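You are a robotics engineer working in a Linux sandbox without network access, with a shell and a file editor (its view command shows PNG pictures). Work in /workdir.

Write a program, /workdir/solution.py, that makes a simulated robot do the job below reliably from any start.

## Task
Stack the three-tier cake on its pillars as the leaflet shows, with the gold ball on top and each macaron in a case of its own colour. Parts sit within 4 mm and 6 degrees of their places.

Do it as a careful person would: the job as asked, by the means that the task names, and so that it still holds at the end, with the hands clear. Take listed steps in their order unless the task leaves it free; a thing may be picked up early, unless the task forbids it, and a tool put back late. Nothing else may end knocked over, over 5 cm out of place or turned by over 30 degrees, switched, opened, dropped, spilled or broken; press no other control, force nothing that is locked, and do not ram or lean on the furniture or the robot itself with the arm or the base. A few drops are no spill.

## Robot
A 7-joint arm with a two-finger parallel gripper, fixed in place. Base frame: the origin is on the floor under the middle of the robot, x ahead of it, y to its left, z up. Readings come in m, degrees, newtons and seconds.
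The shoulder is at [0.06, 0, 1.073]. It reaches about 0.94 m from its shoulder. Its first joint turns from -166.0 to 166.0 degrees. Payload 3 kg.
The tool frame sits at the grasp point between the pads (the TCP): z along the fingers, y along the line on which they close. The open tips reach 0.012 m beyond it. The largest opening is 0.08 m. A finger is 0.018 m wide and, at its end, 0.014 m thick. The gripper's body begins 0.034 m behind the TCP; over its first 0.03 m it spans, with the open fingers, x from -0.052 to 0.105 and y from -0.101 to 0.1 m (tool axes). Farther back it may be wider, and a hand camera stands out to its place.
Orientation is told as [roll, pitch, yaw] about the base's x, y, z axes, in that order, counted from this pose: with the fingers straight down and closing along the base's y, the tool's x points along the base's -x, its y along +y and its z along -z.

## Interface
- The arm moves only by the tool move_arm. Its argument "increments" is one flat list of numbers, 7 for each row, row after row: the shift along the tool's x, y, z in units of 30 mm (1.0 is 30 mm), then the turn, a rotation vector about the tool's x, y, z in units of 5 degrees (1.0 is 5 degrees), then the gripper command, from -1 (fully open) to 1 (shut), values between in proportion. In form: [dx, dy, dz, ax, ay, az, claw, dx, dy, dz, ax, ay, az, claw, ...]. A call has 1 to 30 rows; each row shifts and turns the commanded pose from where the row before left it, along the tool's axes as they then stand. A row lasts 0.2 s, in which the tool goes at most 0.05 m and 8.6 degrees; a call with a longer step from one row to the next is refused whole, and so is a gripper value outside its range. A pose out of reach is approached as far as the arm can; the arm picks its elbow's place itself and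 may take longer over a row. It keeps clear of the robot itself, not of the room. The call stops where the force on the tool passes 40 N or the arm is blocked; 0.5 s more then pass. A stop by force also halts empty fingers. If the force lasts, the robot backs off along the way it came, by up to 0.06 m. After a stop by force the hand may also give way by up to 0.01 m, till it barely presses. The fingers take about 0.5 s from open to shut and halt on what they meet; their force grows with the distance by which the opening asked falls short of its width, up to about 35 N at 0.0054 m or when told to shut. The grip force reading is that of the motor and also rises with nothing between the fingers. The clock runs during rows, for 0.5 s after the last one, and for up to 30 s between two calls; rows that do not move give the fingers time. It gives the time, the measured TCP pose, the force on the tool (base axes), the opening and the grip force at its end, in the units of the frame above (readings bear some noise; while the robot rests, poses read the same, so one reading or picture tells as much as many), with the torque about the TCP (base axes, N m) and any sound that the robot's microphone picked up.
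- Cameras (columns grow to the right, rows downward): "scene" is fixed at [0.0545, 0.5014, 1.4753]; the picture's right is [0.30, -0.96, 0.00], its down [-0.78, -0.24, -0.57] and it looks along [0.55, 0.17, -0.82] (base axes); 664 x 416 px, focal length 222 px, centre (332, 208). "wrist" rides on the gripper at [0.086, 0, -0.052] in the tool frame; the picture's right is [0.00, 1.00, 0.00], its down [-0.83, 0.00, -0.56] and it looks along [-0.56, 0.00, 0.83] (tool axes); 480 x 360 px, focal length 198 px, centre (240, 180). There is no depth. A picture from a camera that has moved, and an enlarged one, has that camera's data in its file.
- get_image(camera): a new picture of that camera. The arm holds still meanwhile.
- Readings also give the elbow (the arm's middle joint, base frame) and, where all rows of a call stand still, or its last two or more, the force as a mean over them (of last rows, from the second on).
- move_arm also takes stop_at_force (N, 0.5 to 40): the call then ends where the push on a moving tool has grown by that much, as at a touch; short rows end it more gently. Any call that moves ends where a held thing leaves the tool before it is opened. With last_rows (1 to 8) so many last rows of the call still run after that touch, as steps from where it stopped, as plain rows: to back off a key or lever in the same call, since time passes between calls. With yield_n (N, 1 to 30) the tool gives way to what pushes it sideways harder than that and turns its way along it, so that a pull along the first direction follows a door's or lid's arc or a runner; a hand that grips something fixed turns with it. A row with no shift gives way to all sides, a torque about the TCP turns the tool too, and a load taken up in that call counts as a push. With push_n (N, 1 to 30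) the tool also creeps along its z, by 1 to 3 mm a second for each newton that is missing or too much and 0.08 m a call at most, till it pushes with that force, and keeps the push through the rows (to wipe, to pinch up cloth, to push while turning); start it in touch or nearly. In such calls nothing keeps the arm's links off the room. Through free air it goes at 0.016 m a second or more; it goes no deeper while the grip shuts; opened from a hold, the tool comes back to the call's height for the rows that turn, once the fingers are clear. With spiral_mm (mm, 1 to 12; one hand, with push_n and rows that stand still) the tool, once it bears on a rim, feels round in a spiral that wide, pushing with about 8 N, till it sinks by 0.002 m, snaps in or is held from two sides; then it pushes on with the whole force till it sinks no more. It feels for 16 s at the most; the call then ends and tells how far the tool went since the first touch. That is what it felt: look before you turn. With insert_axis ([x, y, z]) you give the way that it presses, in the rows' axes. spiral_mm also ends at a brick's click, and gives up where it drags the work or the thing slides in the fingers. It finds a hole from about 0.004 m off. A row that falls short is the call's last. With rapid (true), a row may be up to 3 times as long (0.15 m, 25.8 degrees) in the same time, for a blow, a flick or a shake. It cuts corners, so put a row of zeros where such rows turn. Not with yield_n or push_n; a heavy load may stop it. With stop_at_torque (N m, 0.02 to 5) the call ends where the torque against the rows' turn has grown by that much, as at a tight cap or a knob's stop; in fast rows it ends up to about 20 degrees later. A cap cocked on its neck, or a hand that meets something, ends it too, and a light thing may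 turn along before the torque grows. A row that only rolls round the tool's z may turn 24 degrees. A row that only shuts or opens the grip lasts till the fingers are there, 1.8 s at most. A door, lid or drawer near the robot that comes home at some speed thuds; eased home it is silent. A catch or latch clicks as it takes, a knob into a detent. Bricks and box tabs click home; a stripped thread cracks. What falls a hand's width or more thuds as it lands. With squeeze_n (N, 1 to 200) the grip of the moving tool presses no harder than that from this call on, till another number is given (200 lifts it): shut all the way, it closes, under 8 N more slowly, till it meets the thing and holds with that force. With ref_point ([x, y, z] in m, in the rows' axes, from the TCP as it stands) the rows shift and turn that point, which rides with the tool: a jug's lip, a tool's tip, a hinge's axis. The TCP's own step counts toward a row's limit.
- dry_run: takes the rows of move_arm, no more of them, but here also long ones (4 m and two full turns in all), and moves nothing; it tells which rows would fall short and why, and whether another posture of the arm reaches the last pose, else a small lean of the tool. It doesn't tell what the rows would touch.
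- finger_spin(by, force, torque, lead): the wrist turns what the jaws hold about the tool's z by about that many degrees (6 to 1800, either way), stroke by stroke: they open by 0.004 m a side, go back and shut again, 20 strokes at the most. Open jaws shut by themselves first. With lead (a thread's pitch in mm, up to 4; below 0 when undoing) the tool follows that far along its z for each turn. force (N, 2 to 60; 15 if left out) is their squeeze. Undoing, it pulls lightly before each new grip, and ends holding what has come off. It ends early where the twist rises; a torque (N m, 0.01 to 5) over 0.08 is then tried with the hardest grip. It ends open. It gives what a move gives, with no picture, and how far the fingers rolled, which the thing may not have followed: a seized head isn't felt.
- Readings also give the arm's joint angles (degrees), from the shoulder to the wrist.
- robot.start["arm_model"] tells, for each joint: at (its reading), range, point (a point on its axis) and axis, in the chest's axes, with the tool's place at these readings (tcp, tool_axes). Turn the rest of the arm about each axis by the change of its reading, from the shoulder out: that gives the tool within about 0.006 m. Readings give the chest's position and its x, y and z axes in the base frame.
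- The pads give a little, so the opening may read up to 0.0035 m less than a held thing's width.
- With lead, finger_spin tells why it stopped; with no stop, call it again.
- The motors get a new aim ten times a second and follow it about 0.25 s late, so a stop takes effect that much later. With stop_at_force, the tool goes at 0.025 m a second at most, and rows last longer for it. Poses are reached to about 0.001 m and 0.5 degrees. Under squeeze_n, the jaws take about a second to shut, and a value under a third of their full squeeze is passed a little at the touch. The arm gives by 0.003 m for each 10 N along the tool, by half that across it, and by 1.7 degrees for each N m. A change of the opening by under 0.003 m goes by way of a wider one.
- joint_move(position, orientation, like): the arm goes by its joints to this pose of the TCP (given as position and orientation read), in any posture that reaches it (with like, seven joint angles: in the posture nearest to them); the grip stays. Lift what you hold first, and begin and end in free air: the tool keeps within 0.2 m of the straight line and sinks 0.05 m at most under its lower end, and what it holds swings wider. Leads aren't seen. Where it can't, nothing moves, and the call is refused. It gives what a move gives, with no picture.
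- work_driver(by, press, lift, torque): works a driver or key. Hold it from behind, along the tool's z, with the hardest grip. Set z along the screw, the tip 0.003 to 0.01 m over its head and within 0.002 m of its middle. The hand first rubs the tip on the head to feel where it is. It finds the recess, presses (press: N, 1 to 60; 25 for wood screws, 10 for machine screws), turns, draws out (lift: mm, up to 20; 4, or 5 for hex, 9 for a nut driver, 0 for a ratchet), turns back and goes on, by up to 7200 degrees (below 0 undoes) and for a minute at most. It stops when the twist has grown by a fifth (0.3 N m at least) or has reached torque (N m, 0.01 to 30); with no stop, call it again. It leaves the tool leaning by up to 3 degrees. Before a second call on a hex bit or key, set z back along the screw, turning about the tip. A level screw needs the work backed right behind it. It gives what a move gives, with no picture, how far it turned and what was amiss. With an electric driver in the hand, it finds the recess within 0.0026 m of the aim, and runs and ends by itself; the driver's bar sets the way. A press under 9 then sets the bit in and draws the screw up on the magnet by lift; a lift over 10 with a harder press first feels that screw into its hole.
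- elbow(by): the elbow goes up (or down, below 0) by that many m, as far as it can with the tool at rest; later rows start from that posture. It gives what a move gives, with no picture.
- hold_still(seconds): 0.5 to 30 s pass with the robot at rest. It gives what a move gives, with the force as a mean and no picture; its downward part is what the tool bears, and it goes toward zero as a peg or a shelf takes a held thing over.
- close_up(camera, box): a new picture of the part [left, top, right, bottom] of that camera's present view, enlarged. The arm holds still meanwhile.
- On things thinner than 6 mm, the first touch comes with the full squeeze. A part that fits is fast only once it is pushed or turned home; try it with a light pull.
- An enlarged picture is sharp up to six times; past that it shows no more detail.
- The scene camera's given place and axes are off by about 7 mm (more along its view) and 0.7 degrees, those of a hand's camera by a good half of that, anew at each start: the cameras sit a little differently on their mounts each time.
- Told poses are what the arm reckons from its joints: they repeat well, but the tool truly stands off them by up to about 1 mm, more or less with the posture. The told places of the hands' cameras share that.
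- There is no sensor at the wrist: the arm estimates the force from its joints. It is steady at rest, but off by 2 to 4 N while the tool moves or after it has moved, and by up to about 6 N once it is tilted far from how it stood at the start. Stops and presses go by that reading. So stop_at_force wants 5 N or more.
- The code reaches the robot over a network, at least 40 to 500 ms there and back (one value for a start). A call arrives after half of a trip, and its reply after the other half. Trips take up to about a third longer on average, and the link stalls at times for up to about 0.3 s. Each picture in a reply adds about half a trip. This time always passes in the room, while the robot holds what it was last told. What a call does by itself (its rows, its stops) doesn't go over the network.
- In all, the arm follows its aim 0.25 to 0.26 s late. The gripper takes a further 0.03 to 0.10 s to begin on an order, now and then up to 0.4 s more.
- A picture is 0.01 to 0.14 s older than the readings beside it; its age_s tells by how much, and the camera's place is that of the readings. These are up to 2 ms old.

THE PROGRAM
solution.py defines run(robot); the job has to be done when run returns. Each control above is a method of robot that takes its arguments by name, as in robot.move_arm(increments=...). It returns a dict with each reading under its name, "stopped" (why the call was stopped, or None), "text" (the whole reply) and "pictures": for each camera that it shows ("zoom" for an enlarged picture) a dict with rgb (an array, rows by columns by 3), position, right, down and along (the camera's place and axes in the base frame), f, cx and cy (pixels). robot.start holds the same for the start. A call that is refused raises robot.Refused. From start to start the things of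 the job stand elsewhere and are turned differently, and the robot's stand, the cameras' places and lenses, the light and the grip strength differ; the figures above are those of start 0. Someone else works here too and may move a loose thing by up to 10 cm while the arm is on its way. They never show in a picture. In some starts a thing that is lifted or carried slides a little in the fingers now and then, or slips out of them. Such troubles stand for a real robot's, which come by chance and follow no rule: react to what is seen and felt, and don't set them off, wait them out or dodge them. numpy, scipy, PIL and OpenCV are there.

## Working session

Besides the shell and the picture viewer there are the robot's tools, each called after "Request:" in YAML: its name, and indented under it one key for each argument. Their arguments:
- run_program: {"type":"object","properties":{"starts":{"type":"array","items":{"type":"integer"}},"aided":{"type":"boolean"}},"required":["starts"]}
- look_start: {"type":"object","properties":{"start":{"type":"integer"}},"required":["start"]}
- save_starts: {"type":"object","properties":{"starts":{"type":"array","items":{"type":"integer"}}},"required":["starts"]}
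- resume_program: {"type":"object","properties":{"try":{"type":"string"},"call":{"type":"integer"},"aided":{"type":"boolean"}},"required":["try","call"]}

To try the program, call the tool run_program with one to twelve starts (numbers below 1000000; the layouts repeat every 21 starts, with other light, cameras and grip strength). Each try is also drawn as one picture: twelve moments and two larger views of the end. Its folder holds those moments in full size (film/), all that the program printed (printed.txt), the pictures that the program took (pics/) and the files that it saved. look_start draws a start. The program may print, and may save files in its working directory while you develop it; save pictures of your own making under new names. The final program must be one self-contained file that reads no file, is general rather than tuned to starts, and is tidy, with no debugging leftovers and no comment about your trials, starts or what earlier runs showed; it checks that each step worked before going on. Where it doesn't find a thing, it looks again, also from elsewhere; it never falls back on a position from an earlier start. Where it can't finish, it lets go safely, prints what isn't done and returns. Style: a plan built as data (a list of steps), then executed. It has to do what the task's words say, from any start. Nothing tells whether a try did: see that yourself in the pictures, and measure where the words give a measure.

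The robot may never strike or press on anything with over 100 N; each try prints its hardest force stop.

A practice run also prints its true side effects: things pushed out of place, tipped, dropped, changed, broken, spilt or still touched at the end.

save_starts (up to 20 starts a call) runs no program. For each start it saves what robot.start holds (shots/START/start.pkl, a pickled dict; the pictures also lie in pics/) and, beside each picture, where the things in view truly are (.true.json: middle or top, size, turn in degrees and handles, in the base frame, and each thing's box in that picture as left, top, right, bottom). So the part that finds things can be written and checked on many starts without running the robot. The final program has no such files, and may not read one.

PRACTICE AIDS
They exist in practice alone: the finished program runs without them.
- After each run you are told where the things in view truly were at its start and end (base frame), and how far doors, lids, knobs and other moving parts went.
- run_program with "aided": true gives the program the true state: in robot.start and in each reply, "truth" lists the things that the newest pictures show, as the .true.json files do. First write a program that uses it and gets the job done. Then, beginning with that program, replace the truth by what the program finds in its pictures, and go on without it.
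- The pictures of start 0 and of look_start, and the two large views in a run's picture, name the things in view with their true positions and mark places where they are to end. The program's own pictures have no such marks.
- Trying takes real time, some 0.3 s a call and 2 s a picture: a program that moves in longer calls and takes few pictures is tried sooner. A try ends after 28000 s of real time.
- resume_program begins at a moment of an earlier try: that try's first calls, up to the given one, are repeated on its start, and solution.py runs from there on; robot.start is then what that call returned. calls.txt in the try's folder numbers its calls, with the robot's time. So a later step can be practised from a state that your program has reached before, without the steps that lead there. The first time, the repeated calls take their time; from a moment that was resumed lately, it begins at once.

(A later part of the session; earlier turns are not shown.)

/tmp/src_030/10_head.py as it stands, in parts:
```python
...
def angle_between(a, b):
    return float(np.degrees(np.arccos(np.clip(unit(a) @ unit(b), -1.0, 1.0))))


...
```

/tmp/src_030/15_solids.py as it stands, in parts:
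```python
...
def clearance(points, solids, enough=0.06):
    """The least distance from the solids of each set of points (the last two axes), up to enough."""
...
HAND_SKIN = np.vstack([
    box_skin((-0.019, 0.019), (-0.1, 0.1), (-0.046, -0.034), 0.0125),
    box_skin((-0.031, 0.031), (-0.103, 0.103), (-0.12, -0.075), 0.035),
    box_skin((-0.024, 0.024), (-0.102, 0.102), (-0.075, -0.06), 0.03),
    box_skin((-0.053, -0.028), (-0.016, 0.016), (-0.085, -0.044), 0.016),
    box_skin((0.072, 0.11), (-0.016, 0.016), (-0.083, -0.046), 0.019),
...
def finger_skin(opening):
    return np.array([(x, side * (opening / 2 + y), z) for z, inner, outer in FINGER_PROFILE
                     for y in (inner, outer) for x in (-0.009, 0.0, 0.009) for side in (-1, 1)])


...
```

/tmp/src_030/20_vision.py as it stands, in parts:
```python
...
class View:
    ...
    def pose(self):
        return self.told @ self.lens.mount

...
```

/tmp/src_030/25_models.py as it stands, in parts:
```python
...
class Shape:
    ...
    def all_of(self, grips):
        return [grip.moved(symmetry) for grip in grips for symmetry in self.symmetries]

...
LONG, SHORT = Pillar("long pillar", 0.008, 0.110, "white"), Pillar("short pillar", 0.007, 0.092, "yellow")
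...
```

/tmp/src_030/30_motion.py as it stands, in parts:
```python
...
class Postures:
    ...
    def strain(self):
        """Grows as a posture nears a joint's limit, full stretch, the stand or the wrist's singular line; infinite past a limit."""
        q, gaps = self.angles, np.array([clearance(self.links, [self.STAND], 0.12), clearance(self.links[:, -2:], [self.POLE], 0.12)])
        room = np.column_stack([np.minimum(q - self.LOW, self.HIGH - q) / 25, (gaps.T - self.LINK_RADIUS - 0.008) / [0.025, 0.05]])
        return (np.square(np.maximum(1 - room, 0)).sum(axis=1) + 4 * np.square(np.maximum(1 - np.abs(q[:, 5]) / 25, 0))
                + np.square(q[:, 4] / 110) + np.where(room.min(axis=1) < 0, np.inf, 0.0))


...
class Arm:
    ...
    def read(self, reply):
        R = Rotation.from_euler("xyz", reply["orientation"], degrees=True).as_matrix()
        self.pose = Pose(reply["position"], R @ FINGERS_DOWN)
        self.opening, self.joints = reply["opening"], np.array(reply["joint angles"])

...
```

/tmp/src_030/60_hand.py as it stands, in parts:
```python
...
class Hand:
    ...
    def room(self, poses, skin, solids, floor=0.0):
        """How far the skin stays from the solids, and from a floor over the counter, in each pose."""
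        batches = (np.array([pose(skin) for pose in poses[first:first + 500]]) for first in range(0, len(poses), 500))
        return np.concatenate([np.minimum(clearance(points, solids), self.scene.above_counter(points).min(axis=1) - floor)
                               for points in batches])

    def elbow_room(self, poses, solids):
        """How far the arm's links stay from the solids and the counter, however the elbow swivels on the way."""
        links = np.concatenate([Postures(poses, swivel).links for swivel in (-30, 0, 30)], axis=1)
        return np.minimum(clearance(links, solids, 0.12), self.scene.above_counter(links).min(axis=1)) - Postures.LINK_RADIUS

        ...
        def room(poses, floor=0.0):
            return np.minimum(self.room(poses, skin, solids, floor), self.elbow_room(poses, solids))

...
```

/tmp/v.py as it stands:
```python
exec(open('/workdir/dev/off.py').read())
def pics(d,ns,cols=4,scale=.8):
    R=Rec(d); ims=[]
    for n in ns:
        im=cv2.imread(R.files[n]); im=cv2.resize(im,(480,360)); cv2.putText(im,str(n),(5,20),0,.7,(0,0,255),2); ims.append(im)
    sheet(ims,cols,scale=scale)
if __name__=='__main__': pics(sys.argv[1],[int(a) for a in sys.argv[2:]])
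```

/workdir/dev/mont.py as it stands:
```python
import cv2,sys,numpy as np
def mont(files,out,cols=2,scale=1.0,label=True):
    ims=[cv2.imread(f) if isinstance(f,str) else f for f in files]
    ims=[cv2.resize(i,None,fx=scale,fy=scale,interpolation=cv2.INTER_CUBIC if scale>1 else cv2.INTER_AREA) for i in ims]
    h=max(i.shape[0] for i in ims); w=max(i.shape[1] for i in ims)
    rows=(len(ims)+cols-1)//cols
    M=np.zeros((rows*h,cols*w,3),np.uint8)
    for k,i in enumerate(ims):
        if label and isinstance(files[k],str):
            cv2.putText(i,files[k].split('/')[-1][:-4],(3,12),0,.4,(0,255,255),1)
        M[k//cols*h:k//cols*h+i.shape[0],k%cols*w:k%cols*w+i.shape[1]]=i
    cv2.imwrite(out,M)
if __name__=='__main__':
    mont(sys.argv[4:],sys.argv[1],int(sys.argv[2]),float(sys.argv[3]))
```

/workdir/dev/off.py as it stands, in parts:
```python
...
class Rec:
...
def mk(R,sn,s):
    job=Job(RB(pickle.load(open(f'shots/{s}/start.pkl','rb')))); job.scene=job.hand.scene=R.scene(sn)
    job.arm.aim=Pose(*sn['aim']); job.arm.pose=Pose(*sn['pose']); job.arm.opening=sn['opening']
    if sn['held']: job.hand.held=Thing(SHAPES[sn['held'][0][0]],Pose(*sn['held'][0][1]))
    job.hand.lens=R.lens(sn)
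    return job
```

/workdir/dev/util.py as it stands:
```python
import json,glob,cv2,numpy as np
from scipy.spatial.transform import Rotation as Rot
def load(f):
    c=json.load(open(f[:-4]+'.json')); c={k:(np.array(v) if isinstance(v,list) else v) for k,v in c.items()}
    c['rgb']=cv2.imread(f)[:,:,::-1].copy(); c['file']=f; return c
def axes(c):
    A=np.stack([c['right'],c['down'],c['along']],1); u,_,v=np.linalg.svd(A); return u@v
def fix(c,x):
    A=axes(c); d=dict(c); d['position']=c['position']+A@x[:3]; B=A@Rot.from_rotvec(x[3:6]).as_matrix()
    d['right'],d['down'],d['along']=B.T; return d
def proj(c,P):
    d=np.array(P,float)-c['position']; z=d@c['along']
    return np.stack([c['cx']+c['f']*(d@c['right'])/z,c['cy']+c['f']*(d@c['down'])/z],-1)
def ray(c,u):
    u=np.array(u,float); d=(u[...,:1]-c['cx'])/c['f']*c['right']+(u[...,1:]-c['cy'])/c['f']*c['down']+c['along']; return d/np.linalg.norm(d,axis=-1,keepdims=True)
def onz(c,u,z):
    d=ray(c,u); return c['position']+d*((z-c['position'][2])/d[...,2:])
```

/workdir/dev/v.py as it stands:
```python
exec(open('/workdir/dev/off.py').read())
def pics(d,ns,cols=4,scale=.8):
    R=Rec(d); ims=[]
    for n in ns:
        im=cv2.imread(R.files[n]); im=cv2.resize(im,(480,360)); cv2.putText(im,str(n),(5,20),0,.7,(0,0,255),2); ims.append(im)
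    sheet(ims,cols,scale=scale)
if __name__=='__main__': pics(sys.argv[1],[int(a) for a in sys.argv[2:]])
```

Request:
run_program:
  starts: [20,84,89,93,94,96,97,99,100,101,102,103]

```text
start 20: the program ran to its end; ended at 1133 s after 775 calls; force stops 0; side effects: none; picture: runs/030_start20/film.png
truly, at the start (base frame, m): middle tier middle [0.251, 0.723, 0.774], turned -51.0 degrees; top tier middle [0.141, 0.563, 0.77], turned -33.0 degrees; long pillar middle [0.624, 0.379, 0.801], turned 138.0 degrees; long pillar middle [0.659, 0.348, 0.801], turned 138.0 degrees; long pillar middle [0.693, 0.318, 0.801], turned 138.0 degrees; long pillar middle [0.727, 0.287, 0.801], turned 138.0 degrees; short pillar middle [0.589, 0.339, 0.792], turned 138.0 degrees; short pillar middle [0.623, 0.308, 0.792], turned 138.0 degrees; short pillar middle [0.657, 0.277, 0.792], turned 138.0 degrees; short pillar middle [0.692, 0.247, 0.792], turned 138.0 degrees; chocolate ball middle [0.799, 0.247, 0.751], turned -27.0 degrees; teal macaron middle [0.537, 0.217, 0.757], turned -38.0 degrees; yellow macaron middle [0.702, 0.417, 0.752], turned -7.0 degrees; pink macaron middle [0.658, 0.003, 0.752], turned -50.0 degrees; teal macaron middle [0.763, 0.093, 0.752], turned 152.0 degrees; yellow macaron middle [0.54, 0.044, 0.752], turned 132.0 degrees
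truly, at the end (base frame, m): middle tier middle [0.396, 0.439, 0.88], turned 45.0 degrees; top tier middle [0.397, 0.438, 0.972], turned -134.0 degrees; long pillar middle [0.396, 0.391, 0.807], turned 58.0 degrees; chocolate ball middle [0.396, 0.438, 0.998], turned 53.0 degrees; teal macaron middle [0.313, 0.521, 0.764], turned 67.0 degrees; yellow macaron middle [0.51, 0.47, 0.764], turned 159.0 degrees; pink macaron middle [0.425, 0.551, 0.764], turned -34.0 degrees; teal macaron middle [0.479, 0.356, 0.764], turned -59.0 degrees; yellow macaron middle [0.283, 0.408, 0.764], turned -93.0 degrees; pink macaron middle [0.366, 0.326, 0.764], turned 54.0 degrees; macaron slate middle [0.585, 0.173, 0.742], turned -40.0 degrees
middle tier onto the long pillars: it is no longer where it was
The cake is stacked.

start 84: the program ran to its end; ended at 645 s after 408 calls; force stops 0; side effects: none; picture: runs/030_start84/film.png
truly, at the start (base frame, m): middle tier middle [0.128, 0.736, 0.774], turned -84.0 degrees; top tier middle [0.028, 0.561, 0.77], turned -46.0 degrees; long pillar middle [0.562, 0.398, 0.801], turned 130.0 degrees; long pillar middle [0.592, 0.363, 0.801], turned 130.0 degrees; long pillar middle [0.621, 0.327, 0.801], turned 130.0 degrees; long pillar middle [0.65, 0.292, 0.801], turned 130.0 degrees; short pillar middle [0.521, 0.363, 0.792], turned 130.0 degrees; short pillar middle [0.55, 0.328, 0.792], turned 130.0 degrees; short pillar middle [0.58, 0.293, 0.792], turned 130.0 degrees; short pillar middle [0.609, 0.257, 0.792], turned 130.0 degrees; chocolate ball middle [0.614, 0.144, 0.754], turned -108.0 degrees; teal macaron middle [0.689, 0.448, 0.752], turned 0.0 degrees; yellow macaron middle [0.441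, 0.227, 0.757], turned -146.0 degrees; pink macaron middle [0.554, -0.008, 0.752], turned -42.0 degrees; teal macaron middle [0.458, 0.058, 0.752], turned -159.0 degrees; yellow macaron middle [0.77, 0.293, 0.752], turned -140.0 degrees
truly, at the end (base frame, m): middle tier middle [0.128, 0.736, 0.774], turned -84.0 degrees; top tier middle [0.028, 0.561, 0.77], turned -46.0 degrees; long pillar middle [0.325, 0.485, 0.807], turned 154.0 degrees; long pillar middle [0.279, 0.439, 0.807], turned 166.0 degrees; long pillar middle [0.642, 0.46, 0.748], turned 97.0 degrees; long pillar middle [0.65, 0.292, 0.801], turned 130.0 degrees; short pillar middle [0.521, 0.363, 0.792], turned 130.0 degrees; short pillar middle [0.55, 0.328, 0.792], turned 130.0 degrees; short pillar middle [0.58, 0.293, 0.792], turned 130.0 degrees; short pillar middle [0.609, 0.257, 0.792], turned 130.0 degrees; chocolate ball middle [0.615, 0.146, 0.754], turned -108.0 degrees; teal macaron middle [0.407, 0.356, 0.764], turned 0.0 degrees; yellow macaron middle [0.212, 0.409, 0.764], turned -11.0 degrees; pink macaron middle [0.295, 0.325, 0.764], turned 175.0 degrees; teal macaron middle [0.242, 0.521, 0.764], turned -38.0 degrees; yellow macaron middle [0.438, 0.469, 0.764], turned 41.0 degrees
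long pillar 3 into the bottom tier: it slipped from the fingers
long pillar 3 into the bottom tier: the fingers have no room round it
long pillar 3 into the bottom tier: the fingers have no room round it
long pillar 3 into the bottom tier: the fingers have no room round it
long pillar 3 into the bottom tier: the fingers have no room round it
long pillar 3 into the bottom tier: the fingers have no room round it
long pillar 3 into the bottom tier: the fingers have no room round it
long pillar 3 into the bottom tier: the fingers have no room round it
Not done: long pillar 3 into the bottom tier; long pillar 4 into the bottom tier; middle tier onto the long pillars; short pillar 1 into the middle tier; short pillar 2 into the middle tier; short pillar 3 into the middle tier; short pillar 4 into the middle tier; top tier onto the short pillars; gold ball into the top tier

start 89: the program ran to its end; ended at 1252 s after 747 calls; force stops 0; side effects: none; picture: runs/030_start89/film.png
truly, at the start (base frame, m): middle tier middle [0.139, 0.72, 0.774], turned -39.0 degrees; top tier middle [0.006, 0.588, 0.77], turned 12.0 degrees; long pillar middle [0.569, 0.374, 0.801], turned 135.0 degrees; long pillar middle [0.602, 0.342, 0.801], turned 135.0 degrees; long pillar middle [0.634, 0.309, 0.801], turned 135.0 degrees; long pillar middle [0.667, 0.276, 0.801], turned 135.0 degrees; short pillar middle [0.531, 0.336, 0.792], turned 135.0 degrees; short pillar middle [0.564, 0.303, 0.792], turned 135.0 degrees; short pillar middle [0.596, 0.271, 0.792], turned 135.0 degrees; short pillar middle [0.629, 0.238, 0.792], turned 135.0 degrees; chocolate ball middle [0.582, 0.224, 0.751], turned 10.0 degrees; teal macaron middle [0.75, 0.399, 0.752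], turned 50.0 degrees; yellow macaron middle [0.36, 0.214, 0.755], turned 143.0 degrees; pink macaron middle [0.741, 0.165, 0.752], turned 39.0 degrees; teal macaron middle [0.437, 0.272, 0.757], turned 97.0 degrees; yellow macaron middle [0.803, 0.346, 0.752], turned -111.0 degrees
truly, at the end (base frame, m): middle tier middle [0.326, 0.438, 0.88], turned 44.0 degrees; top tier middle [0.326, 0.439, 0.972], turned -45.0 degrees; long pillar middle [0.325, 0.391, 0.807], turned 92.0 degrees; chocolate ball middle [0.326, 0.439, 0.998], turned -51.0 degrees; teal macaron middle [0.408, 0.355, 0.764], turned -175.0 degrees; yellow macaron middle [0.211, 0.409, 0.764], turned -34.0 degrees; pink macaron middle [0.356, 0.551, 0.764], turned 9.0 degrees; yellow macaron middle [0.439, 0.469, 0.764], turned 70.0 degrees; pink macaron middle [0.295, 0.325, 0.764], turned 52.0 degrees; macaron slate middle [0.481, 0.171, 0.742], turned -42.0 degrees
The cake is stacked.

start 93: the program ran to its end; ended at 1109 s after 748 calls; force stops 0; side effects: none; picture: runs/030_start93/film.png
truly, at the start (base frame, m): middle tier middle [0.173, 0.776, 0.774], turned -176.0 degrees; top tier middle [0.055, 0.591, 0.77], turned 45.0 degrees; long pillar middle [0.569, 0.445, 0.801], turned 135.0 degrees; long pillar middle [0.602, 0.412, 0.801], turned 135.0 degrees; long pillar middle [0.634, 0.38, 0.801], turned 135.0 degrees; long pillar middle [0.667, 0.347, 0.801], turned 135.0 degrees; short pillar middle [0.531, 0.407, 0.792], turned 135.0 degrees; short pillar middle [0.564, 0.374, 0.792], turned 135.0 degrees; short pillar middle [0.596, 0.342, 0.792], turned 135.0 degrees; short pillar middle [0.629, 0.309, 0.792], turned 135.0 degrees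; chocolate ball middle [0.61, 0.239, 0.751], turned -168.0 degrees; teal macaron middle [0.462, 0.114, 0.752], turned -37.0 degrees; yellow macaron middle [0.396, 0.267, 0.757], turned 166.0 degrees; pink macaron middle [0.573, 0.136, 0.752], turned 96.0 degrees; teal macaron middle [0.429, 0.203, 0.754], turned -128.0 degrees; yellow macaron middle [0.652, 0.544, 0.752], turned -54.0 degrees
truly, at the end (base frame, m): middle tier middle [0.325, 0.508, 0.88], turned -135.0 degrees; top tier middle [0.325, 0.508, 0.972], turned -45.0 degrees; chocolate ball middle [0.325, 0.508, 0.998], turned -17.0 degrees; yellow macaron middle [0.212, 0.479, 0.764], turned -89.0 degrees; pink macaron middle [0.355, 0.622, 0.764], turned 142.0 degrees; teal macaron middle [0.409, 0.427, 0.764], turned 157.0 degrees; yellow macaron middle [0.437, 0.541, 0.764], turned 51.0 degrees; pink macaron middle [0.294, 0.396, 0.764], turned 45.0 degrees; macaron slate middle [0.485, 0.266, 0.742], turned -47.0 degrees
The cake is stacked.

start 94: the program ran to its end; ended at 1091 s after 805 calls; force stops 0; side effects: none; picture: runs/030_start94/film.png
truly, at the start (base frame, m): middle tier middle [0.233, 0.712, 0.774], turned -46.0 degrees; top tier middle [0.114, 0.55, 0.77], turned -132.0 degrees; long pillar middle [0.718, 0.448, 0.801], turned 107.0 degrees; long pillar middle [0.731, 0.404, 0.801], turned 107.0 degrees; long pillar middle [0.745, 0.36, 0.801], turned 107.0 degrees; long pillar middle [0.758, 0.316, 0.801], turned 107.0 degrees; short pillar middle [0.666, 0.432, 0.792], turned 107.0 degrees; short pillar middle [0.68, 0.388, 0.792], turned 107.0 degrees; short pillar middle [0.693, 0.344, 0.792], turned 107.0 degrees; short pillar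 middle [0.707, 0.3, 0.792], turned 107.0 degrees; chocolate ball middle [0.841, 0.205, 0.751], turned 61.0 degrees; teal macaron middle [0.447, 0.148, 0.752], turned 142.0 degrees; yellow macaron middle [0.676, 0.021, 0.752], turned -132.0 degrees; pink macaron middle [0.743, 0.125, 0.752], turned -58.0 degrees; teal macaron middle [0.575, 0.281, 0.756], turned -143.0 degrees; yellow macaron middle [0.611, 0.133, 0.757], turned 30.0 degrees
truly, at the end (base frame, m): middle tier middle [0.396, 0.438, 0.88], turned 45.0 degrees; top tier middle [0.396, 0.437, 0.972], turned 134.0 degrees; long pillar middle [0.396, 0.392, 0.807], turned -119.0 degrees; chocolate ball middle [0.396, 0.437, 0.998], turned 115.0 degrees; teal macaron middle [0.313, 0.522, 0.764], turned -121.0 degrees; yellow macaron middle [0.51, 0.469, 0.764], turned -117.0 degrees; pink macaron middle [0.426, 0.552, 0.764], turned -73.0 degrees; teal macaron middle [0.479, 0.357, 0.764], turned -67.0 degrees; yellow macaron middle [0.283, 0.409, 0.764], turned 135.0 degrees; pink macaron middle [0.365, 0.324, 0.764], turned -71.0 degrees; macaron slate middle [0.561, 0.191, 0.742], turned -43.0 degrees
teal macaron into case 1: it is no longer where it was
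yellow macaron into case 5: it slipped from the fingers
The cake is stacked.

start 96: the program ran to its end; ended at 1074 s after 761 calls; force stops 0; side effects: none; picture: runs/030_start96/film.png
truly, at the start (base frame, m): middle tier middle [0.301, 0.608, 0.774], turned -62.0 degrees; top tier middle [0.192, 0.44, 0.77], turned -15.0 degrees; long pillar middle [0.767, 0.301, 0.801], turned 145.0 degrees; long pillar middle [0.805, 0.275, 0.801], turned 145.0 degrees; long pillar middle [0.842, 0.248, 0.801], turned 145.0 degrees; long pillar middle [0.88, 0.222, 0.801], turned 145.0 degrees; short pillar middle [0.736, 0.257, 0.792], turned 145.0 degrees; short pillar middle [0.773, 0.231, 0.792], turned 145.0 degrees; short pillar middle [0.811, 0.204, 0.792], turned 145.0 degrees; short pillar middle [0.849, 0.178, 0.792], turned 145.0 degrees; chocolate ball middle [0.694, -0.098, 0.751], turned -9.0 degrees; teal macaron middle [0.504, 0.047, 0.756], turned -133.0 degrees; yellow macaron middle [0.562, 0.007, 0.757], turned 168.0 degrees; pink macaron middle [0.624, -0.033, 0.757], turned 12.0 degrees; teal macaron middle [0.831, 0.036, 0.752], turned 81.0 degrees; yellow macaron middle [0.563, 0.088, 0.757], turned -175.0 degrees
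truly, at the end (base frame, m): middle tier middle [0.467, 0.297, 0.88], turned -135.0 degrees; top tier middle [0.467, 0.298, 0.972], turned 135.0 degrees; long pillar middle [0.467, 0.25, 0.807], turned -93.0 degrees; long pillar middle [0.42, 0.297, 0.807], turned 118.0 degrees; short pillar middle [0.467, 0.331, 0.912], turned 151.0 degrees; short pillar middle [0.467, 0.263, 0.912], turned 91.0 degrees; short pillar middle [0.433, 0.297, 0.912], turned 148.0 degrees; chocolate ball middle [0.467, 0.298, 0.998], turned -70.0 degrees; teal macaron middle [0.387, 0.38, 0.765], turned -78.0 degrees; pink macaron middle [0.497, 0.41, 0.764], turned 42.0 degrees; teal macaron middle [0.55, 0.214, 0.764], turned -129.0 degrees; yellow macaron middle [0.354, 0.267, 0.764], turned 50.0 degrees; pink macaron middle [0.436, 0.184, 0.764], turned 116.0 degrees; macaron slate middle [0.635, 0.04, 0.742], turned -33.0 degrees; bottom tier middle [0.467, 0.297, 0.776], turned -45.0 degrees
middle tier onto the long pillars: it is no longer where it was
The cake is stacked.

start 97: the program ran to its end; ended at 1182 s after 759 calls; force stops 0; side effects: none; picture: runs/030_start97/film.png
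truly, at the start (base frame, m): middle tier middle [0.131, 0.709, 0.774], turned 144.0 degrees; top tier middle [0.012, 0.563, 0.77], turned -148.0 degrees; long pillar middle [0.536, 0.363, 0.801], turned 134.0 degrees; long pillar middle [0.568, 0.33, 0.801], turned 134.0 degrees; long pillar middle [0.6, 0.297, 0.801], turned 134.0 degrees; long pillar middle [0.632, 0.264, 0.801], turned 134.0 degrees; short pillar middle [0.497, 0.326, 0.792], turned 134.0 degrees; short pillar middle [0.529, 0.293, 0.792], turned 134.0 degrees; short pillar middle [0.561, 0.26, 0.792], turned 134.0 degrees; short pillar middle [0.593, 0.226, 0.792], turned 134.0 degrees; chocolate ball middle [0.609, 0.375, 0.751], turned -123.0 degrees; teal macaron middle [0.708, 0.106, 0.752], turned 31.0 degrees; yellow macaron middle [0.507, -0.003, 0.752], turned 169.0 degrees; pink macaron middle [0.623, 0.095, 0.752], turned -158.0 degrees; teal macaron middle [0.568, 0.045, 0.752], turned -154.0 degrees; yellow macaron middle [0.758, 0.388, 0.752], turned -113.0 degrees
truly, at the end (base frame, m): middle tier middle [0.325, 0.439, 0.88], turned -135.0 degrees; top tier middle [0.325, 0.44, 0.972], turned 135.0 degrees; chocolate ball middle [0.325, 0.44, 0.998], turned -72.0 degrees; teal macaron middle [0.407, 0.355, 0.764], turned -164.0 degrees; yellow macaron middle [0.212, 0.409, 0.764], turned -11.0 degrees; pink macaron middle [0.355, 0.551, 0.764], turned -142.0 degrees; teal macaron middle [0.243, 0.521, 0.764], turned -19.0 degrees; yellow macaron middle [0.438, 0.469, 0.764], turned 84.0 degrees; pink macaron middle [0.294, 0.326, 0.764], turned 179.0 degrees; macaron slate middle [0.476, 0.181, 0.742], turned -48.0 degrees
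The cake is stacked.

start 99: the program ran to its end; ended at 1044 s after 751 calls; force stops 0; side effects: none; picture: runs/030_start99/film.png
truly, at the start (base frame, m): middle tier middle [0.202, 0.69, 0.774], turned 64.0 degrees; top tier middle [0.025, 0.558, 0.77], turned 94.0 degrees; long pillar middle [0.573, 0.342, 0.801], turned 134.0 degrees; long pillar middle [0.605, 0.309, 0.801], turned 134.0 degrees; long pillar middle [0.637, 0.276, 0.801], turned 134.0 degrees; long pillar middle [0.669, 0.243, 0.801], turned 134.0 degrees; short pillar middle [0.534, 0.305, 0.792], turned 134.0 degrees; short pillar middle [0.566, 0.272, 0.792], turned 134.0 degrees; short pillar middle [0.598, 0.238, 0.792], turned 134.0 degrees; short pillar middle [0.63, 0.205, 0.792], turned 134.0 degrees; chocolate ball middle [0.618, 0.096, 0.753], turned 179.0 degrees; teal macaron middle [0.766, 0.091, 0.752], turned -93.0 degrees; yellow macaron middle [0.436, 0.076, 0.752], turned 132.0 degrees; pink macaron middle [0.734, 0.287, 0.752], turned -112.0 degrees; teal macaron middle [0.494, 0.112, 0.757], turned 144.0 degrees; yellow macaron middle [0.637, 0.388, 0.752], turned 17.0 degrees
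truly, at the end (base frame, m): middle tier middle [0.36, 0.403, 0.88], turned -45.0 degrees; top tier middle [0.36, 0.402, 0.972], turned 45.0 degrees; long pillar middle [0.361, 0.356, 0.807], turned -79.0 degrees; chocolate ball middle [0.36, 0.402, 0.998], turned -45.0 degrees; teal macaron middle [0.442, 0.32, 0.764], turned -123.0 degrees; yellow macaron middle [0.248, 0.374, 0.764], turned -78.0 degrees; pink macaron middle [0.392, 0.516, 0.764], turned 144.0 degrees; teal macaron middle [0.278, 0.486, 0.764], turned -112.0 degrees; yellow macaron middle [0.474, 0.433, 0.764], turned -177.0 degrees; pink macaron middle [0.331, 0.29, 0.764], turned 145.0 degrees; macaron slate middle [0.52, 0.138, 0.742], turned -45.0 degrees
teal macaron into case 1: it is no longer where it was
The cake is stacked.

start 100: the program ran to its end; ended at 1301 s after 765 calls; force stops 0; side effects: none; picture: runs/030_start100/film.png
truly, at the start (base frame, m): middle tier middle [0.277, 0.648, 0.774], turned 137.0 degrees; top tier middle [0.192, 0.465, 0.77], turned -97.0 degrees; long pillar middle [0.67, 0.277, 0.801], turned 138.0 degrees; long pillar middle [0.704, 0.246, 0.801], turned 138.0 degrees; long pillar middle [0.739, 0.216, 0.801], turned 138.0 degrees; long pillar middle [0.773, 0.185, 0.801], turned 138.0 degrees; short pillar middle [0.634, 0.236, 0.792], turned 138.0 degrees; short pillar middle [0.668, 0.206, 0.792], turned 138.0 degrees; short pillar middle [0.703, 0.175, 0.792], turned 138.0 degrees; short pillar middle [0.737, 0.145, 0.792], turned 138.0 degrees; chocolate ball middle [0.718, -0.054, 0.751], turned -95.0 degrees; teal macaron middle [0.661, 0.412, 0.752], turned 125.0 degrees; yellow macaron middle [0.598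, 0.179, 0.754], turned -102.0 degrees; pink macaron middle [0.818, 0.002, 0.752], turned -28.0 degrees; teal macaron middle [0.508, 0.005, 0.752], turned -144.0 degrees; yellow macaron middle [0.636, 0.064, 0.757], turned -54.0 degrees
truly, at the end (base frame, m): middle tier middle [0.432, 0.333, 0.88], turned 45.0 degrees; top tier middle [0.431, 0.332, 0.972], turned 45.0 degrees; long pillar middle [0.431, 0.286, 0.807], turned -179.0 degrees; long pillar middle [0.385, 0.333, 0.807], turned 132.0 degrees; short pillar middle [0.466, 0.333, 0.912], turned 151.0 degrees; short pillar middle [0.432, 0.299, 0.912], turned 87.0 degrees; short pillar middle [0.398, 0.333, 0.912], turned -110.0 degrees; chocolate ball middle [0.431, 0.333, 0.998], turned -70.0 degrees; teal macaron middle [0.514, 0.251, 0.764], turned 141.0 degrees; yellow macaron middle [0.543, 0.363, 0.764], turned 18.0 degrees; pink macaron middle [0.402, 0.22, 0.764], turned 87.0 degrees; teal macaron middle [0.349, 0.416, 0.764], turned -38.0 degrees; yellow macaron middle [0.318, 0.302, 0.764], turned 83.0 degrees; pink macaron middle [0.461, 0.446, 0.764], turned -130.0 degrees; macaron slate middle [0.59, 0.067, 0.742], turned -45.0 degrees
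top tier onto the short pillars: the arm was stopped: stopped in row 10: the arm was blocked; the commanded pose is now the measured one
The cake is stacked.

start 101: the program ran to its end; ended at 1031 s after 759 calls; force stops 0; side effects: none; picture: runs/030_start101/film.png
truly, at the start (base frame, m): middle tier middle [0.205, 0.655, 0.774], turned 133.0 degrees; top tier middle [0.014, 0.584, 0.77], turned 115.0 degrees; long pillar middle [0.599, 0.375, 0.801], turned 134.0 degrees; long pillar middle [0.63, 0.342, 0.801], turned 134.0 degrees; long pillar middle [0.662, 0.308, 0.801], turned 134.0 degrees; long pillar middle [0.694, 0.275, 0.801], turned 134.0 degrees; short pillar middle [0.56, 0.337, 0.792], turned 134.0 degrees; short pillar middle [0.591, 0.304, 0.792], turned 134.0 degrees; short pillar middle [0.623, 0.271, 0.792], turned 134.0 degrees; short pillar middle [0.655, 0.238, 0.792], turned 134.0 degrees; chocolate ball middle [0.762, 0.244, 0.751], turned -52.0 degrees; teal macaron middle [0.536, 0.163, 0.757], turned 123.0 degrees; yellow macaron middle [0.695, 0.083, 0.752], turned -72.0 degrees; pink macaron middle [0.654, -0.001, 0.752], turned 140.0 degrees; teal macaron middle [0.702, 0.465, 0.752], turned 98.0 degrees; yellow macaron middle [0.581, -0.026, 0.752], turned 126.0 degrees
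truly, at the end (base frame, m): middle tier middle [0.361, 0.404, 0.88], turned 45.0 degrees; top tier middle [0.361, 0.404, 0.972], turned 46.0 degrees; long pillar middle [0.361, 0.356, 0.807], turned 123.0 degrees; chocolate ball middle [0.361, 0.404, 0.998], turned 38.0 degrees; teal macaron middle [0.277, 0.486, 0.764], turned -118.0 degrees; yellow macaron middle [0.473, 0.433, 0.764], turned -42.0 degrees; pink macaron middle [0.391, 0.517, 0.764], turned 155.0 degrees; teal macaron middle [0.443, 0.321, 0.764], turned 128.0 degrees; yellow macaron middle [0.247, 0.373, 0.764], turned -113.0 degrees; pink macaron middle [0.331, 0.291, 0.764], turned -119.0 degrees; macaron slate middle [0.505, 0.143, 0.742], turned -57.0 degrees
middle tier onto the long pillars: it is no longer where it was
The cake is stacked.

start 102: the program ran to its end; ended at 1106 s after 750 calls; force stops 0; side effects: none; picture: runs/030_start102/film.png
truly, at the start (base frame, m): middle tier middle [0.175, 0.724, 0.774], turned 143.0 degrees; top tier middle [0.04, 0.61, 0.77], turned -127.0 degrees; long pillar middle [0.6, 0.379, 0.801], turned 137.0 degrees; long pillar middle [0.634, 0.348, 0.801], turned 137.0 degrees; long pillar middle [0.668, 0.317, 0.801], turned 137.0 degrees; long pillar middle [0.702, 0.286, 0.801], turned 137.0 degrees; short pillar middle [0.564, 0.339, 0.792], turned 137.0 degrees; short pillar middle [0.598, 0.308, 0.792], turned 137.0 degrees; short pillar middle [0.631, 0.277, 0.792], turned 137.0 degrees; short pillar middle [0.665, 0.246, 0.792], turned 137.0 degrees; chocolate ball middle [0.699, 0.518, 0.751], turned 174.0 degrees; teal macaron middle [0.778, 0.174, 0.752], turned 35.0 degrees; yellow macaron middle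 [0.322, 0.238, 0.752], turned -157.0 degrees; pink macaron middle [0.502, 0.107, 0.754], turned -166.0 degrees; teal macaron middle [0.537, 0.234, 0.757], turned 112.0 degrees; yellow macaron middle [0.419, 0.266, 0.756], turned 117.0 degrees
truly, at the end (base frame, m): middle tier middle [0.361, 0.473, 0.88], turned -135.0 degrees; top tier middle [0.361, 0.473, 0.972], turned 135.0 degrees; short pillar middle [0.326, 0.473, 0.912], turned -147.0 degrees; chocolate ball middle [0.361, 0.472, 0.998], turned -65.0 degrees; teal macaron middle [0.444, 0.391, 0.764], turned -175.0 degrees; yellow macaron middle [0.247, 0.444, 0.764], turned -23.0 degrees; pink macaron middle [0.33, 0.361, 0.764], turned 28.0 degrees; teal macaron middle [0.278, 0.557, 0.764], turned -144.0 degrees; yellow macaron middle [0.473, 0.503, 0.764], turned 177.0 degrees; pink macaron middle [0.392, 0.587, 0.764], turned -177.0 degrees; macaron slate middle [0.52, 0.209, 0.742], turned -45.0 degrees
The cake is stacked.

start 103: the program ran to its end; ended at 1227 s after 778 calls; force stops 0; side effects: none; picture: runs/030_start103/film.png
truly, at the start (base frame, m): middle tier middle [0.308, 0.644, 0.774], turned -129.0 degrees; top tier middle [0.185, 0.503, 0.77], turned 34.0 degrees; long pillar middle [0.693, 0.335, 0.801], turned 135.0 degrees; long pillar middle [0.725, 0.302, 0.801], turned 135.0 degrees; long pillar middle [0.757, 0.269, 0.801], turned 135.0 degrees; long pillar middle [0.79, 0.236, 0.801], turned 135.0 degrees; short pillar middle [0.654, 0.297, 0.792], turned 135.0 degrees; short pillar middle [0.687, 0.264, 0.792], turned 135.0 degrees; short pillar middle [0.719, 0.231, 0.792], turned 135.0 degrees; short pillar middle [0.751, 0.198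, 0.792], turned 135.0 degrees; chocolate ball middle [0.586, 0.283, 0.751], turned 169.0 degrees; teal macaron middle [0.64, 0.198, 0.755], turned -97.0 degrees; yellow macaron middle [0.455, 0.155, 0.754], turned -97.0 degrees; pink macaron middle [0.682, -0.036, 0.752], turned -130.0 degrees; teal macaron middle [0.544, 0.102, 0.757], turned -174.0 degrees; yellow macaron middle [0.739, 0.052, 0.752], turned 67.0 degrees
truly, at the end (base frame, m): middle tier middle [0.43, 0.403, 0.88], turned -45.0 degrees; top tier middle [0.431, 0.402, 0.972], turned -45.0 degrees; long pillar middle [0.431, 0.356, 0.807], turned 121.0 degrees; chocolate ball middle [0.431, 0.402, 0.998], turned -83.0 degrees; teal macaron middle [0.514, 0.321, 0.764], turned -25.0 degrees; yellow macaron middle [0.319, 0.373, 0.764], turned 36.0 degrees; pink macaron middle [0.401, 0.289, 0.764], turned 110.0 degrees; teal macaron middle [0.349, 0.486, 0.764], turned -55.0 degrees; yellow macaron middle [0.545, 0.434, 0.764], turned -83.0 degrees; pink macaron middle [0.461, 0.516, 0.764], turned -160.0 degrees; macaron slate middle [0.59, 0.138, 0.742], turned -45.0 degrees
The cake is stacked.
```

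```bash
cd /workdir; cut -c1-220 runs/030_start84/log.txt | sed -n '/long pillar 3 into the bottom tier 0/,$p' | head -40; echo; cut -c1-260 runs/030_start100/log.txt | sed -n '/top tier onto the short pillars 0/,/gold ball/p'; grep -c . /tmp/plan2.txt; grep -E "BAD|TROUBLE" /tmp/plan2.txt | cut -c1-250; for d in runs/030*; do tail -1 $d/log.txt; done
```

```text
[321 p80] == long pillar 3 into the bottom tier 0
[325 p82] remeasure long pillar True [0.97, 0.96] no truth (0.1)
[325 p82] choose_grips 6 [620.  326.7 840.7] r 0.65 q [  30.   -0.   41. -114.] lean 0 (0.1)
[329 p83] remeasure long pillar True [0.98, 0.97] no truth (0.1)
[336 p84] measure_held [0.99, 0.95] open 15.3 g23.4 in hand [-0.5  0.7 37.5] axis [0.2 0.4] no truth (0.2)
[338 p84]    stopped: stopped in row 7: the held thing left the tool; the commanded pose is now the measured one [-2.7, 3.5, 3.0]
[338 p84]     ['heard: thud']
[338 p84] travel TROUBLE Slipped it slipped from the fingers
[338 p84] TROUBLE Slipped it slipped from the fingers 
[341 p84] == long pillar 3 into the bottom tier 1
[351 p87] strays long pillar near [212.5 300.2   0. ] [array([211.9, 438.6,   9.4]), array([178.8, 397.9,  61.7])] truth []
[357 p89] examine long pillar True 1.0 at [211.4 438.3   8.4] no truth (1.5)
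[361 p91] remeasure long pillar True [1.0, 1.0] no truth (0.1)
[361 p91] choose_grips 0  (0.1)
[361 p91] choose_grips 0  (0.1)
[361 p91] reach_for TROUBLE Trouble the fingers have no room round it
[361 p91] grasp TROUBLE Trouble the fingers have no room round it
[361 p91] TROUBLE Trouble the fingers have no room round it 
[364 p91] == long pillar 3 into the bottom tier 2
[368 p93] remeasure long pillar True [1.0, 1.0] no truth (0.1)
[368 p93] choose_grips 0  (0.1)
[368 p93] choose_grips 0  (0.2)
[368 p93] reach_for TROUBLE Trouble the fingers have no room round it
[368 p93] grasp TROUBLE Trouble the fingers have no room round it
[368 p93] TROUBLE Trouble the fingers have no room round it 
[371 p93] == long pillar 3 into the bottom tier 3
[375 p95] remeasure long pillar True [1.0, 1.0] no truth (0.1)
[375 p95] choose_grips 0  (0.1)
[375 p95] choose_grips 0  (0.2)
[375 p95] reach_for TROUBLE Trouble the fingers have no room round it
[375 p95] grasp TROUBLE Trouble the fingers have no room round it
[375 p95] TROUBLE Trouble the fingers have no room round it 
[378 p95] == long pillar 3 into the bottom tier 4
[382 p97] remeasure long pillar True [1.0, 1.0] no truth (0.1)
[382 p97] choose_grips 0  (0.1)
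[382 p97] choose_grips 0  (0.2)
[382 p97] reach_for TROUBLE Trouble the fingers have no room round it
[382 p97] grasp TROUBLE Trouble the fingers have no room round it
[382 p97] TROUBLE Trouble the fingers have no room round it 
[385 p97] == long pillar 3 into the bottom tier 5

[604 p151] == top tier onto the short pillars 0
[609 p153] remeasure top tier True [0.99, 0.99] no truth (0.1)
[615 p155] find_feet [0.92, 0.89] no truth (1.1)
[615 p155] choose_grips 0  (0.0)
[615 p155] slides_to_edge 7 from [-179.7   57.1    0. ] yaw 37 to [-344.7   27.     0. ] yaw 37 grip 10 (0.8)
[619 p156] remeasure top tier True [0.91, 0.87] no truth (0.2)
[624 p157] reach_for 0.53 (0.6)
[625 p157]    stopped: stopped in row 30: the force on the tool changed by as much as was asked; the commanded pose now lies on the r [0.3, -1.4, 1.0]
[628 p157] slide top tier to [-344.7   27.     0. ] [106.3 429.  775.6] r 0.43 q [ 83. -21.  20. -42.] lean 8 real q [ 80.5   8.3  -1.2 150.9 -17.   25.2 -50.5] (0.6)
[632 p159] remeasure top tier True [0.96, 0.96] no truth (0.1)
[638 p161] find_feet [0.87, 0.89] no truth (1.2)
[638 p161] choose_grips 0  (0.0)
[638 p161] slides_to_edge 11 from [-319.2   32.     0. ] yaw 44 to [-319.2   27.     0. ] yaw 44 grip 90 (1.3)
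[642 p162] remeasure top tier True [0.91, 0.9] no truth (0.3)
[647 p163] reach_for 0.66 (0.3)
[651 p163] slide top tier to [-319.2   27.     0. ] [120.6 490.2 771.8] r 0.49 q [  81.   15.   37. -157.] lean 15 real q [  74.8   21.8    5.4  128.    10.1   43.2 -153.2] (0.4)
[655 p165] remeasure top tier True [0.97, 0.97] no truth (0.2)
[661 p167] find_feet [0.86, 0.87] no truth (1.3)
[661 p167] choose_grips 0  (0.0)
[661 p167] slides_to_edge 5 from [-320.7   27.3    0. ] yaw 40 to [-350.7   27.     0. ] yaw 40 grip 1 (0.8)
[665 p168] remeasure top tier True [0.9, 0.84] no truth (0.2)
[670 p169] reach_for 0.95 (0.3)
[674 p169] slide top tier to [-350.7   27.     0. ] [ 95.5 425.4 775.6] r 0.43 q [ 85. -18.  21. -34.] lean 8 real q [ 99.4  10.  -13.5 148.5  -8.9  27.2 -41.5] (0.3)
[678 p171] remeasure top tier True [0.97, 0.97] no truth (0.1)
[684 p173] find_feet [0.9, 0.89] no truth (1.1)
[684 p173] choose_grips 2 [ -2.2 444.2 763.6] r 0.45 q [126. -78.  92. -98.] lean 90 (0.0)
[688 p174] remeasure top tier True [0.94, 0.91] no truth (0.2)
[693 p175] reach_for 0.82 (0.4)
[695 p175] grasp [ -2.8 443.6 763.5] r 0.45 q [126. -78.  92. -98.] lean 90 real q [124.3, 49.0, 1.1, 122.9, -79.1, 92.7, -97.9] open 13.8 (0.4)
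[700 p176] measure_held [0.88, 0.88] open 13.8 g38.3 in hand [ 0.2  6.8 60.5] axis [-0.1 89.1] no truth (0.3)
[703 p176]    stopped: stopped in row 10: the arm was blocked; the commanded pose is now the measured one [4.7, -2.2, -4.3]
[703 p176] travel TROUBLE Trouble the arm was stopped: stopped in row 10: the arm was blocked; the commanded pose is now the measured one
[703 p176] TROUBLE Trouble the arm was stopped: stopped in row 10: the arm was blocked; the commanded pose is now the measured one 
[705 p176] == top tier onto the short pillars 1
[708 p177] measure_held [0.68, 0.94] open 13.8 g38.7 in hand [13.   6.  58.8] axis [ 0.  88.3] no truth (0.3)
[709 p178] track 0.78 moved [0.7 0.2 0.6] -0.7 (0.2)
[712 p178] lower True off [-0.6 -1.2 -0.4] hand [488.3 316.3 964.8] r 0.53 q [ 16.  56. 122. -54.] lean 92 (0.0)
[721 p180] inspect 0.78 off seat [-0.7 -1.5 -0.6] no truth (0.2)
[721 p180] == gold ball into the top tier 0
119
[765 p189] end real 1838 cpu 93
[759 p188] end real 1614 cpu 93
[750 p183] end real 1640 cpu 93
[778 p190] end real 1790 cpu 101
[775 p188] end real 1693 cpu 94
[408 p103] end real 1077 cpu 71
[747 p183] end real 1765 cpu 90
[748 p184] end real 1724 cpu 93
[805 p193] end real 1693 cpu 102
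[761 p188] end real 1754 cpu 92
[759 p187] end real 1711 cpu 88
[751 p190] end real 1689 cpu 116
```

View /workdir/runs/030_start84/film.png

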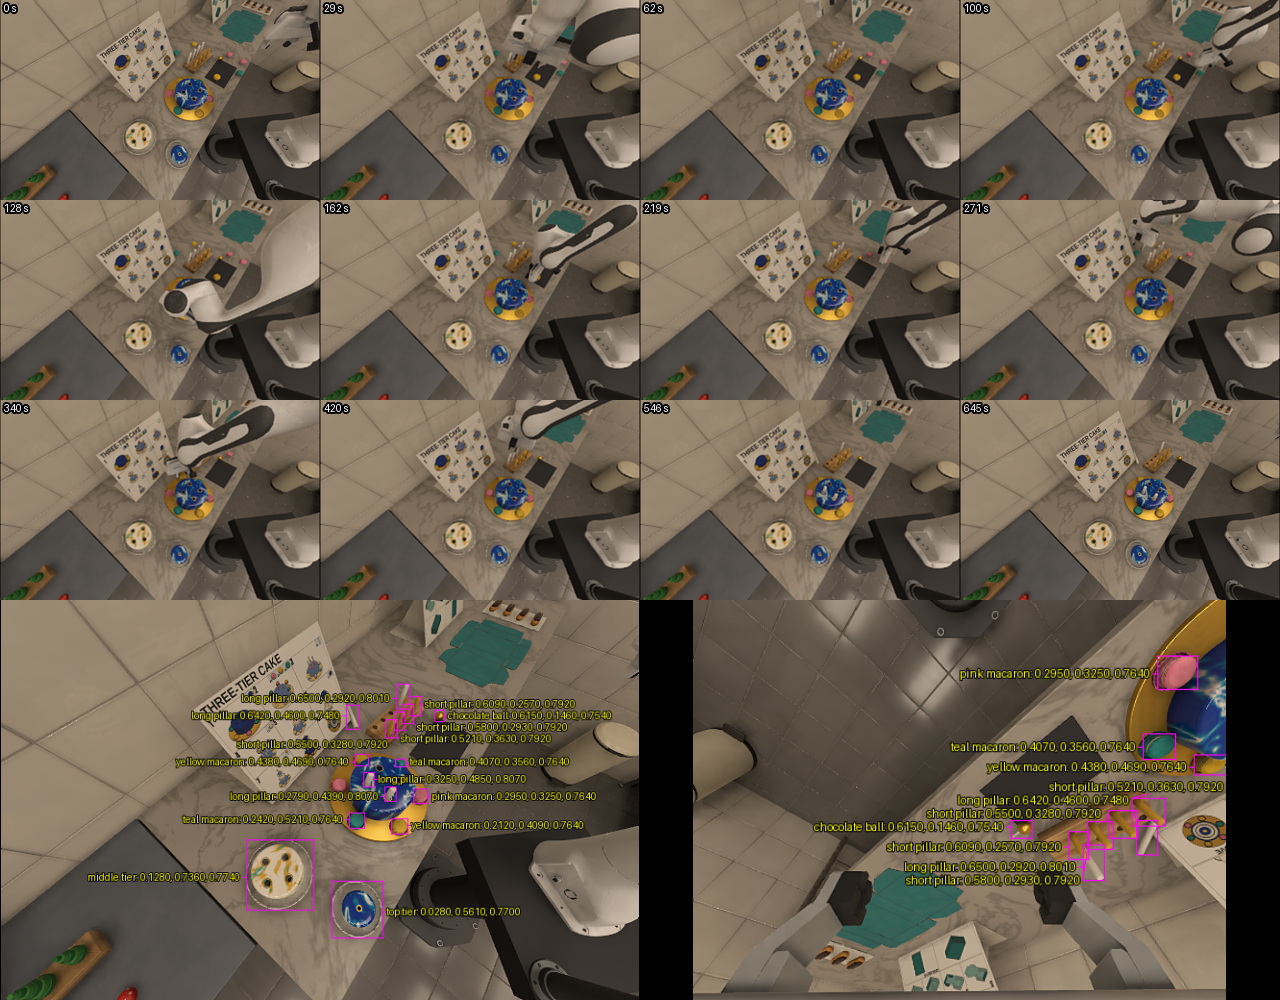

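```bash
cd /workdir; python3 dev/v.py runs/030_start84 87 88 89 90; cat > /tmp/a.py <<'EOF'
exec(open('/workdir/dev/off.py').read())
np.set_printoptions(precision=3,suppress=True)
R=Rec('runs/030_start84'); it=[i for i in R.items if i['name']=='choose_grips' and i['result']==[]][0]; sn=it['before']; job=mk(R,sn,0); sc=job.scene
th=[t for t in sc.loose if t.shape is LONG][0]; F=sc.front.inverse
print(F(th.pose(0*Z)),F(th.pose(.11*Z)))
b=sc.fixtures[0]; print(F(b.corners)); print('gap',clearance(th.pose(th.shape.skin),sc.fixtures,1.0))
print(F(sc.racked[0].solids[0].corners))
solids=sc.solids(th); h=job.hand
for g in th.shape.all_of(th.shape.spare_grips):
    p=th.pose@g.pose
    if angle_between(p.axis,-Z)>70: continue
    a=h.room([p],finger_skin(g.opening),solids,-.001)[0]
    if a>-.002: print(F(p.p),'lean',round(angle_between(p.axis,-Z)),'fing',round(a,4),'hand',h.room([p],HAND_SKIN,solids)[0].round(4),'elbow',h.elbow_room([p],solids)[0].round(3),h.strain([p]))
EOF
python3 /tmp/a.py
```

```text
[0.245 0.482 0.007] [0.178 0.395 0.01 ]
[[-0.225  0.522 -0.06 ]
 [-0.222  0.419  0.   ]
 [-0.229  0.688  0.225]
 [-0.226  0.584  0.286]
 [ 0.195  0.535 -0.06 ]
 [ 0.198  0.431  0.   ]
 [ 0.19   0.7    0.225]
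 [ 0.193  0.596  0.286]]
gap 0.0026850802324658585
[[0.403 0.338 0.   ]
 [0.403 0.338 0.031]
 [0.395 0.247 0.   ]
 [0.395 0.247 0.031]
 [0.18  0.358 0.   ]
 [0.18  0.358 0.031]
 [0.172 0.266 0.   ]
 [0.172 0.266 0.031]]
[0.23  0.462 0.015] lean 16 fing -0.0 hand -0.0477 elbow 0.023 [inf]
[0.231 0.464 0.016] lean 31 fing 0.002 hand -0.0423 elbow 0.004 [inf]
[0.19  0.41  0.018] lean 44 fing -0.0002 hand -0.0026 elbow -0.039 [0.924]
[0.234 0.467 0.016] lean 46 fing 0.002 hand -0.0338 elbow -0.006 [inf]
[0.231 0.463 0.016] lean 26 fing 0.002 hand -0.0451 elbow 0.018 [inf]
```

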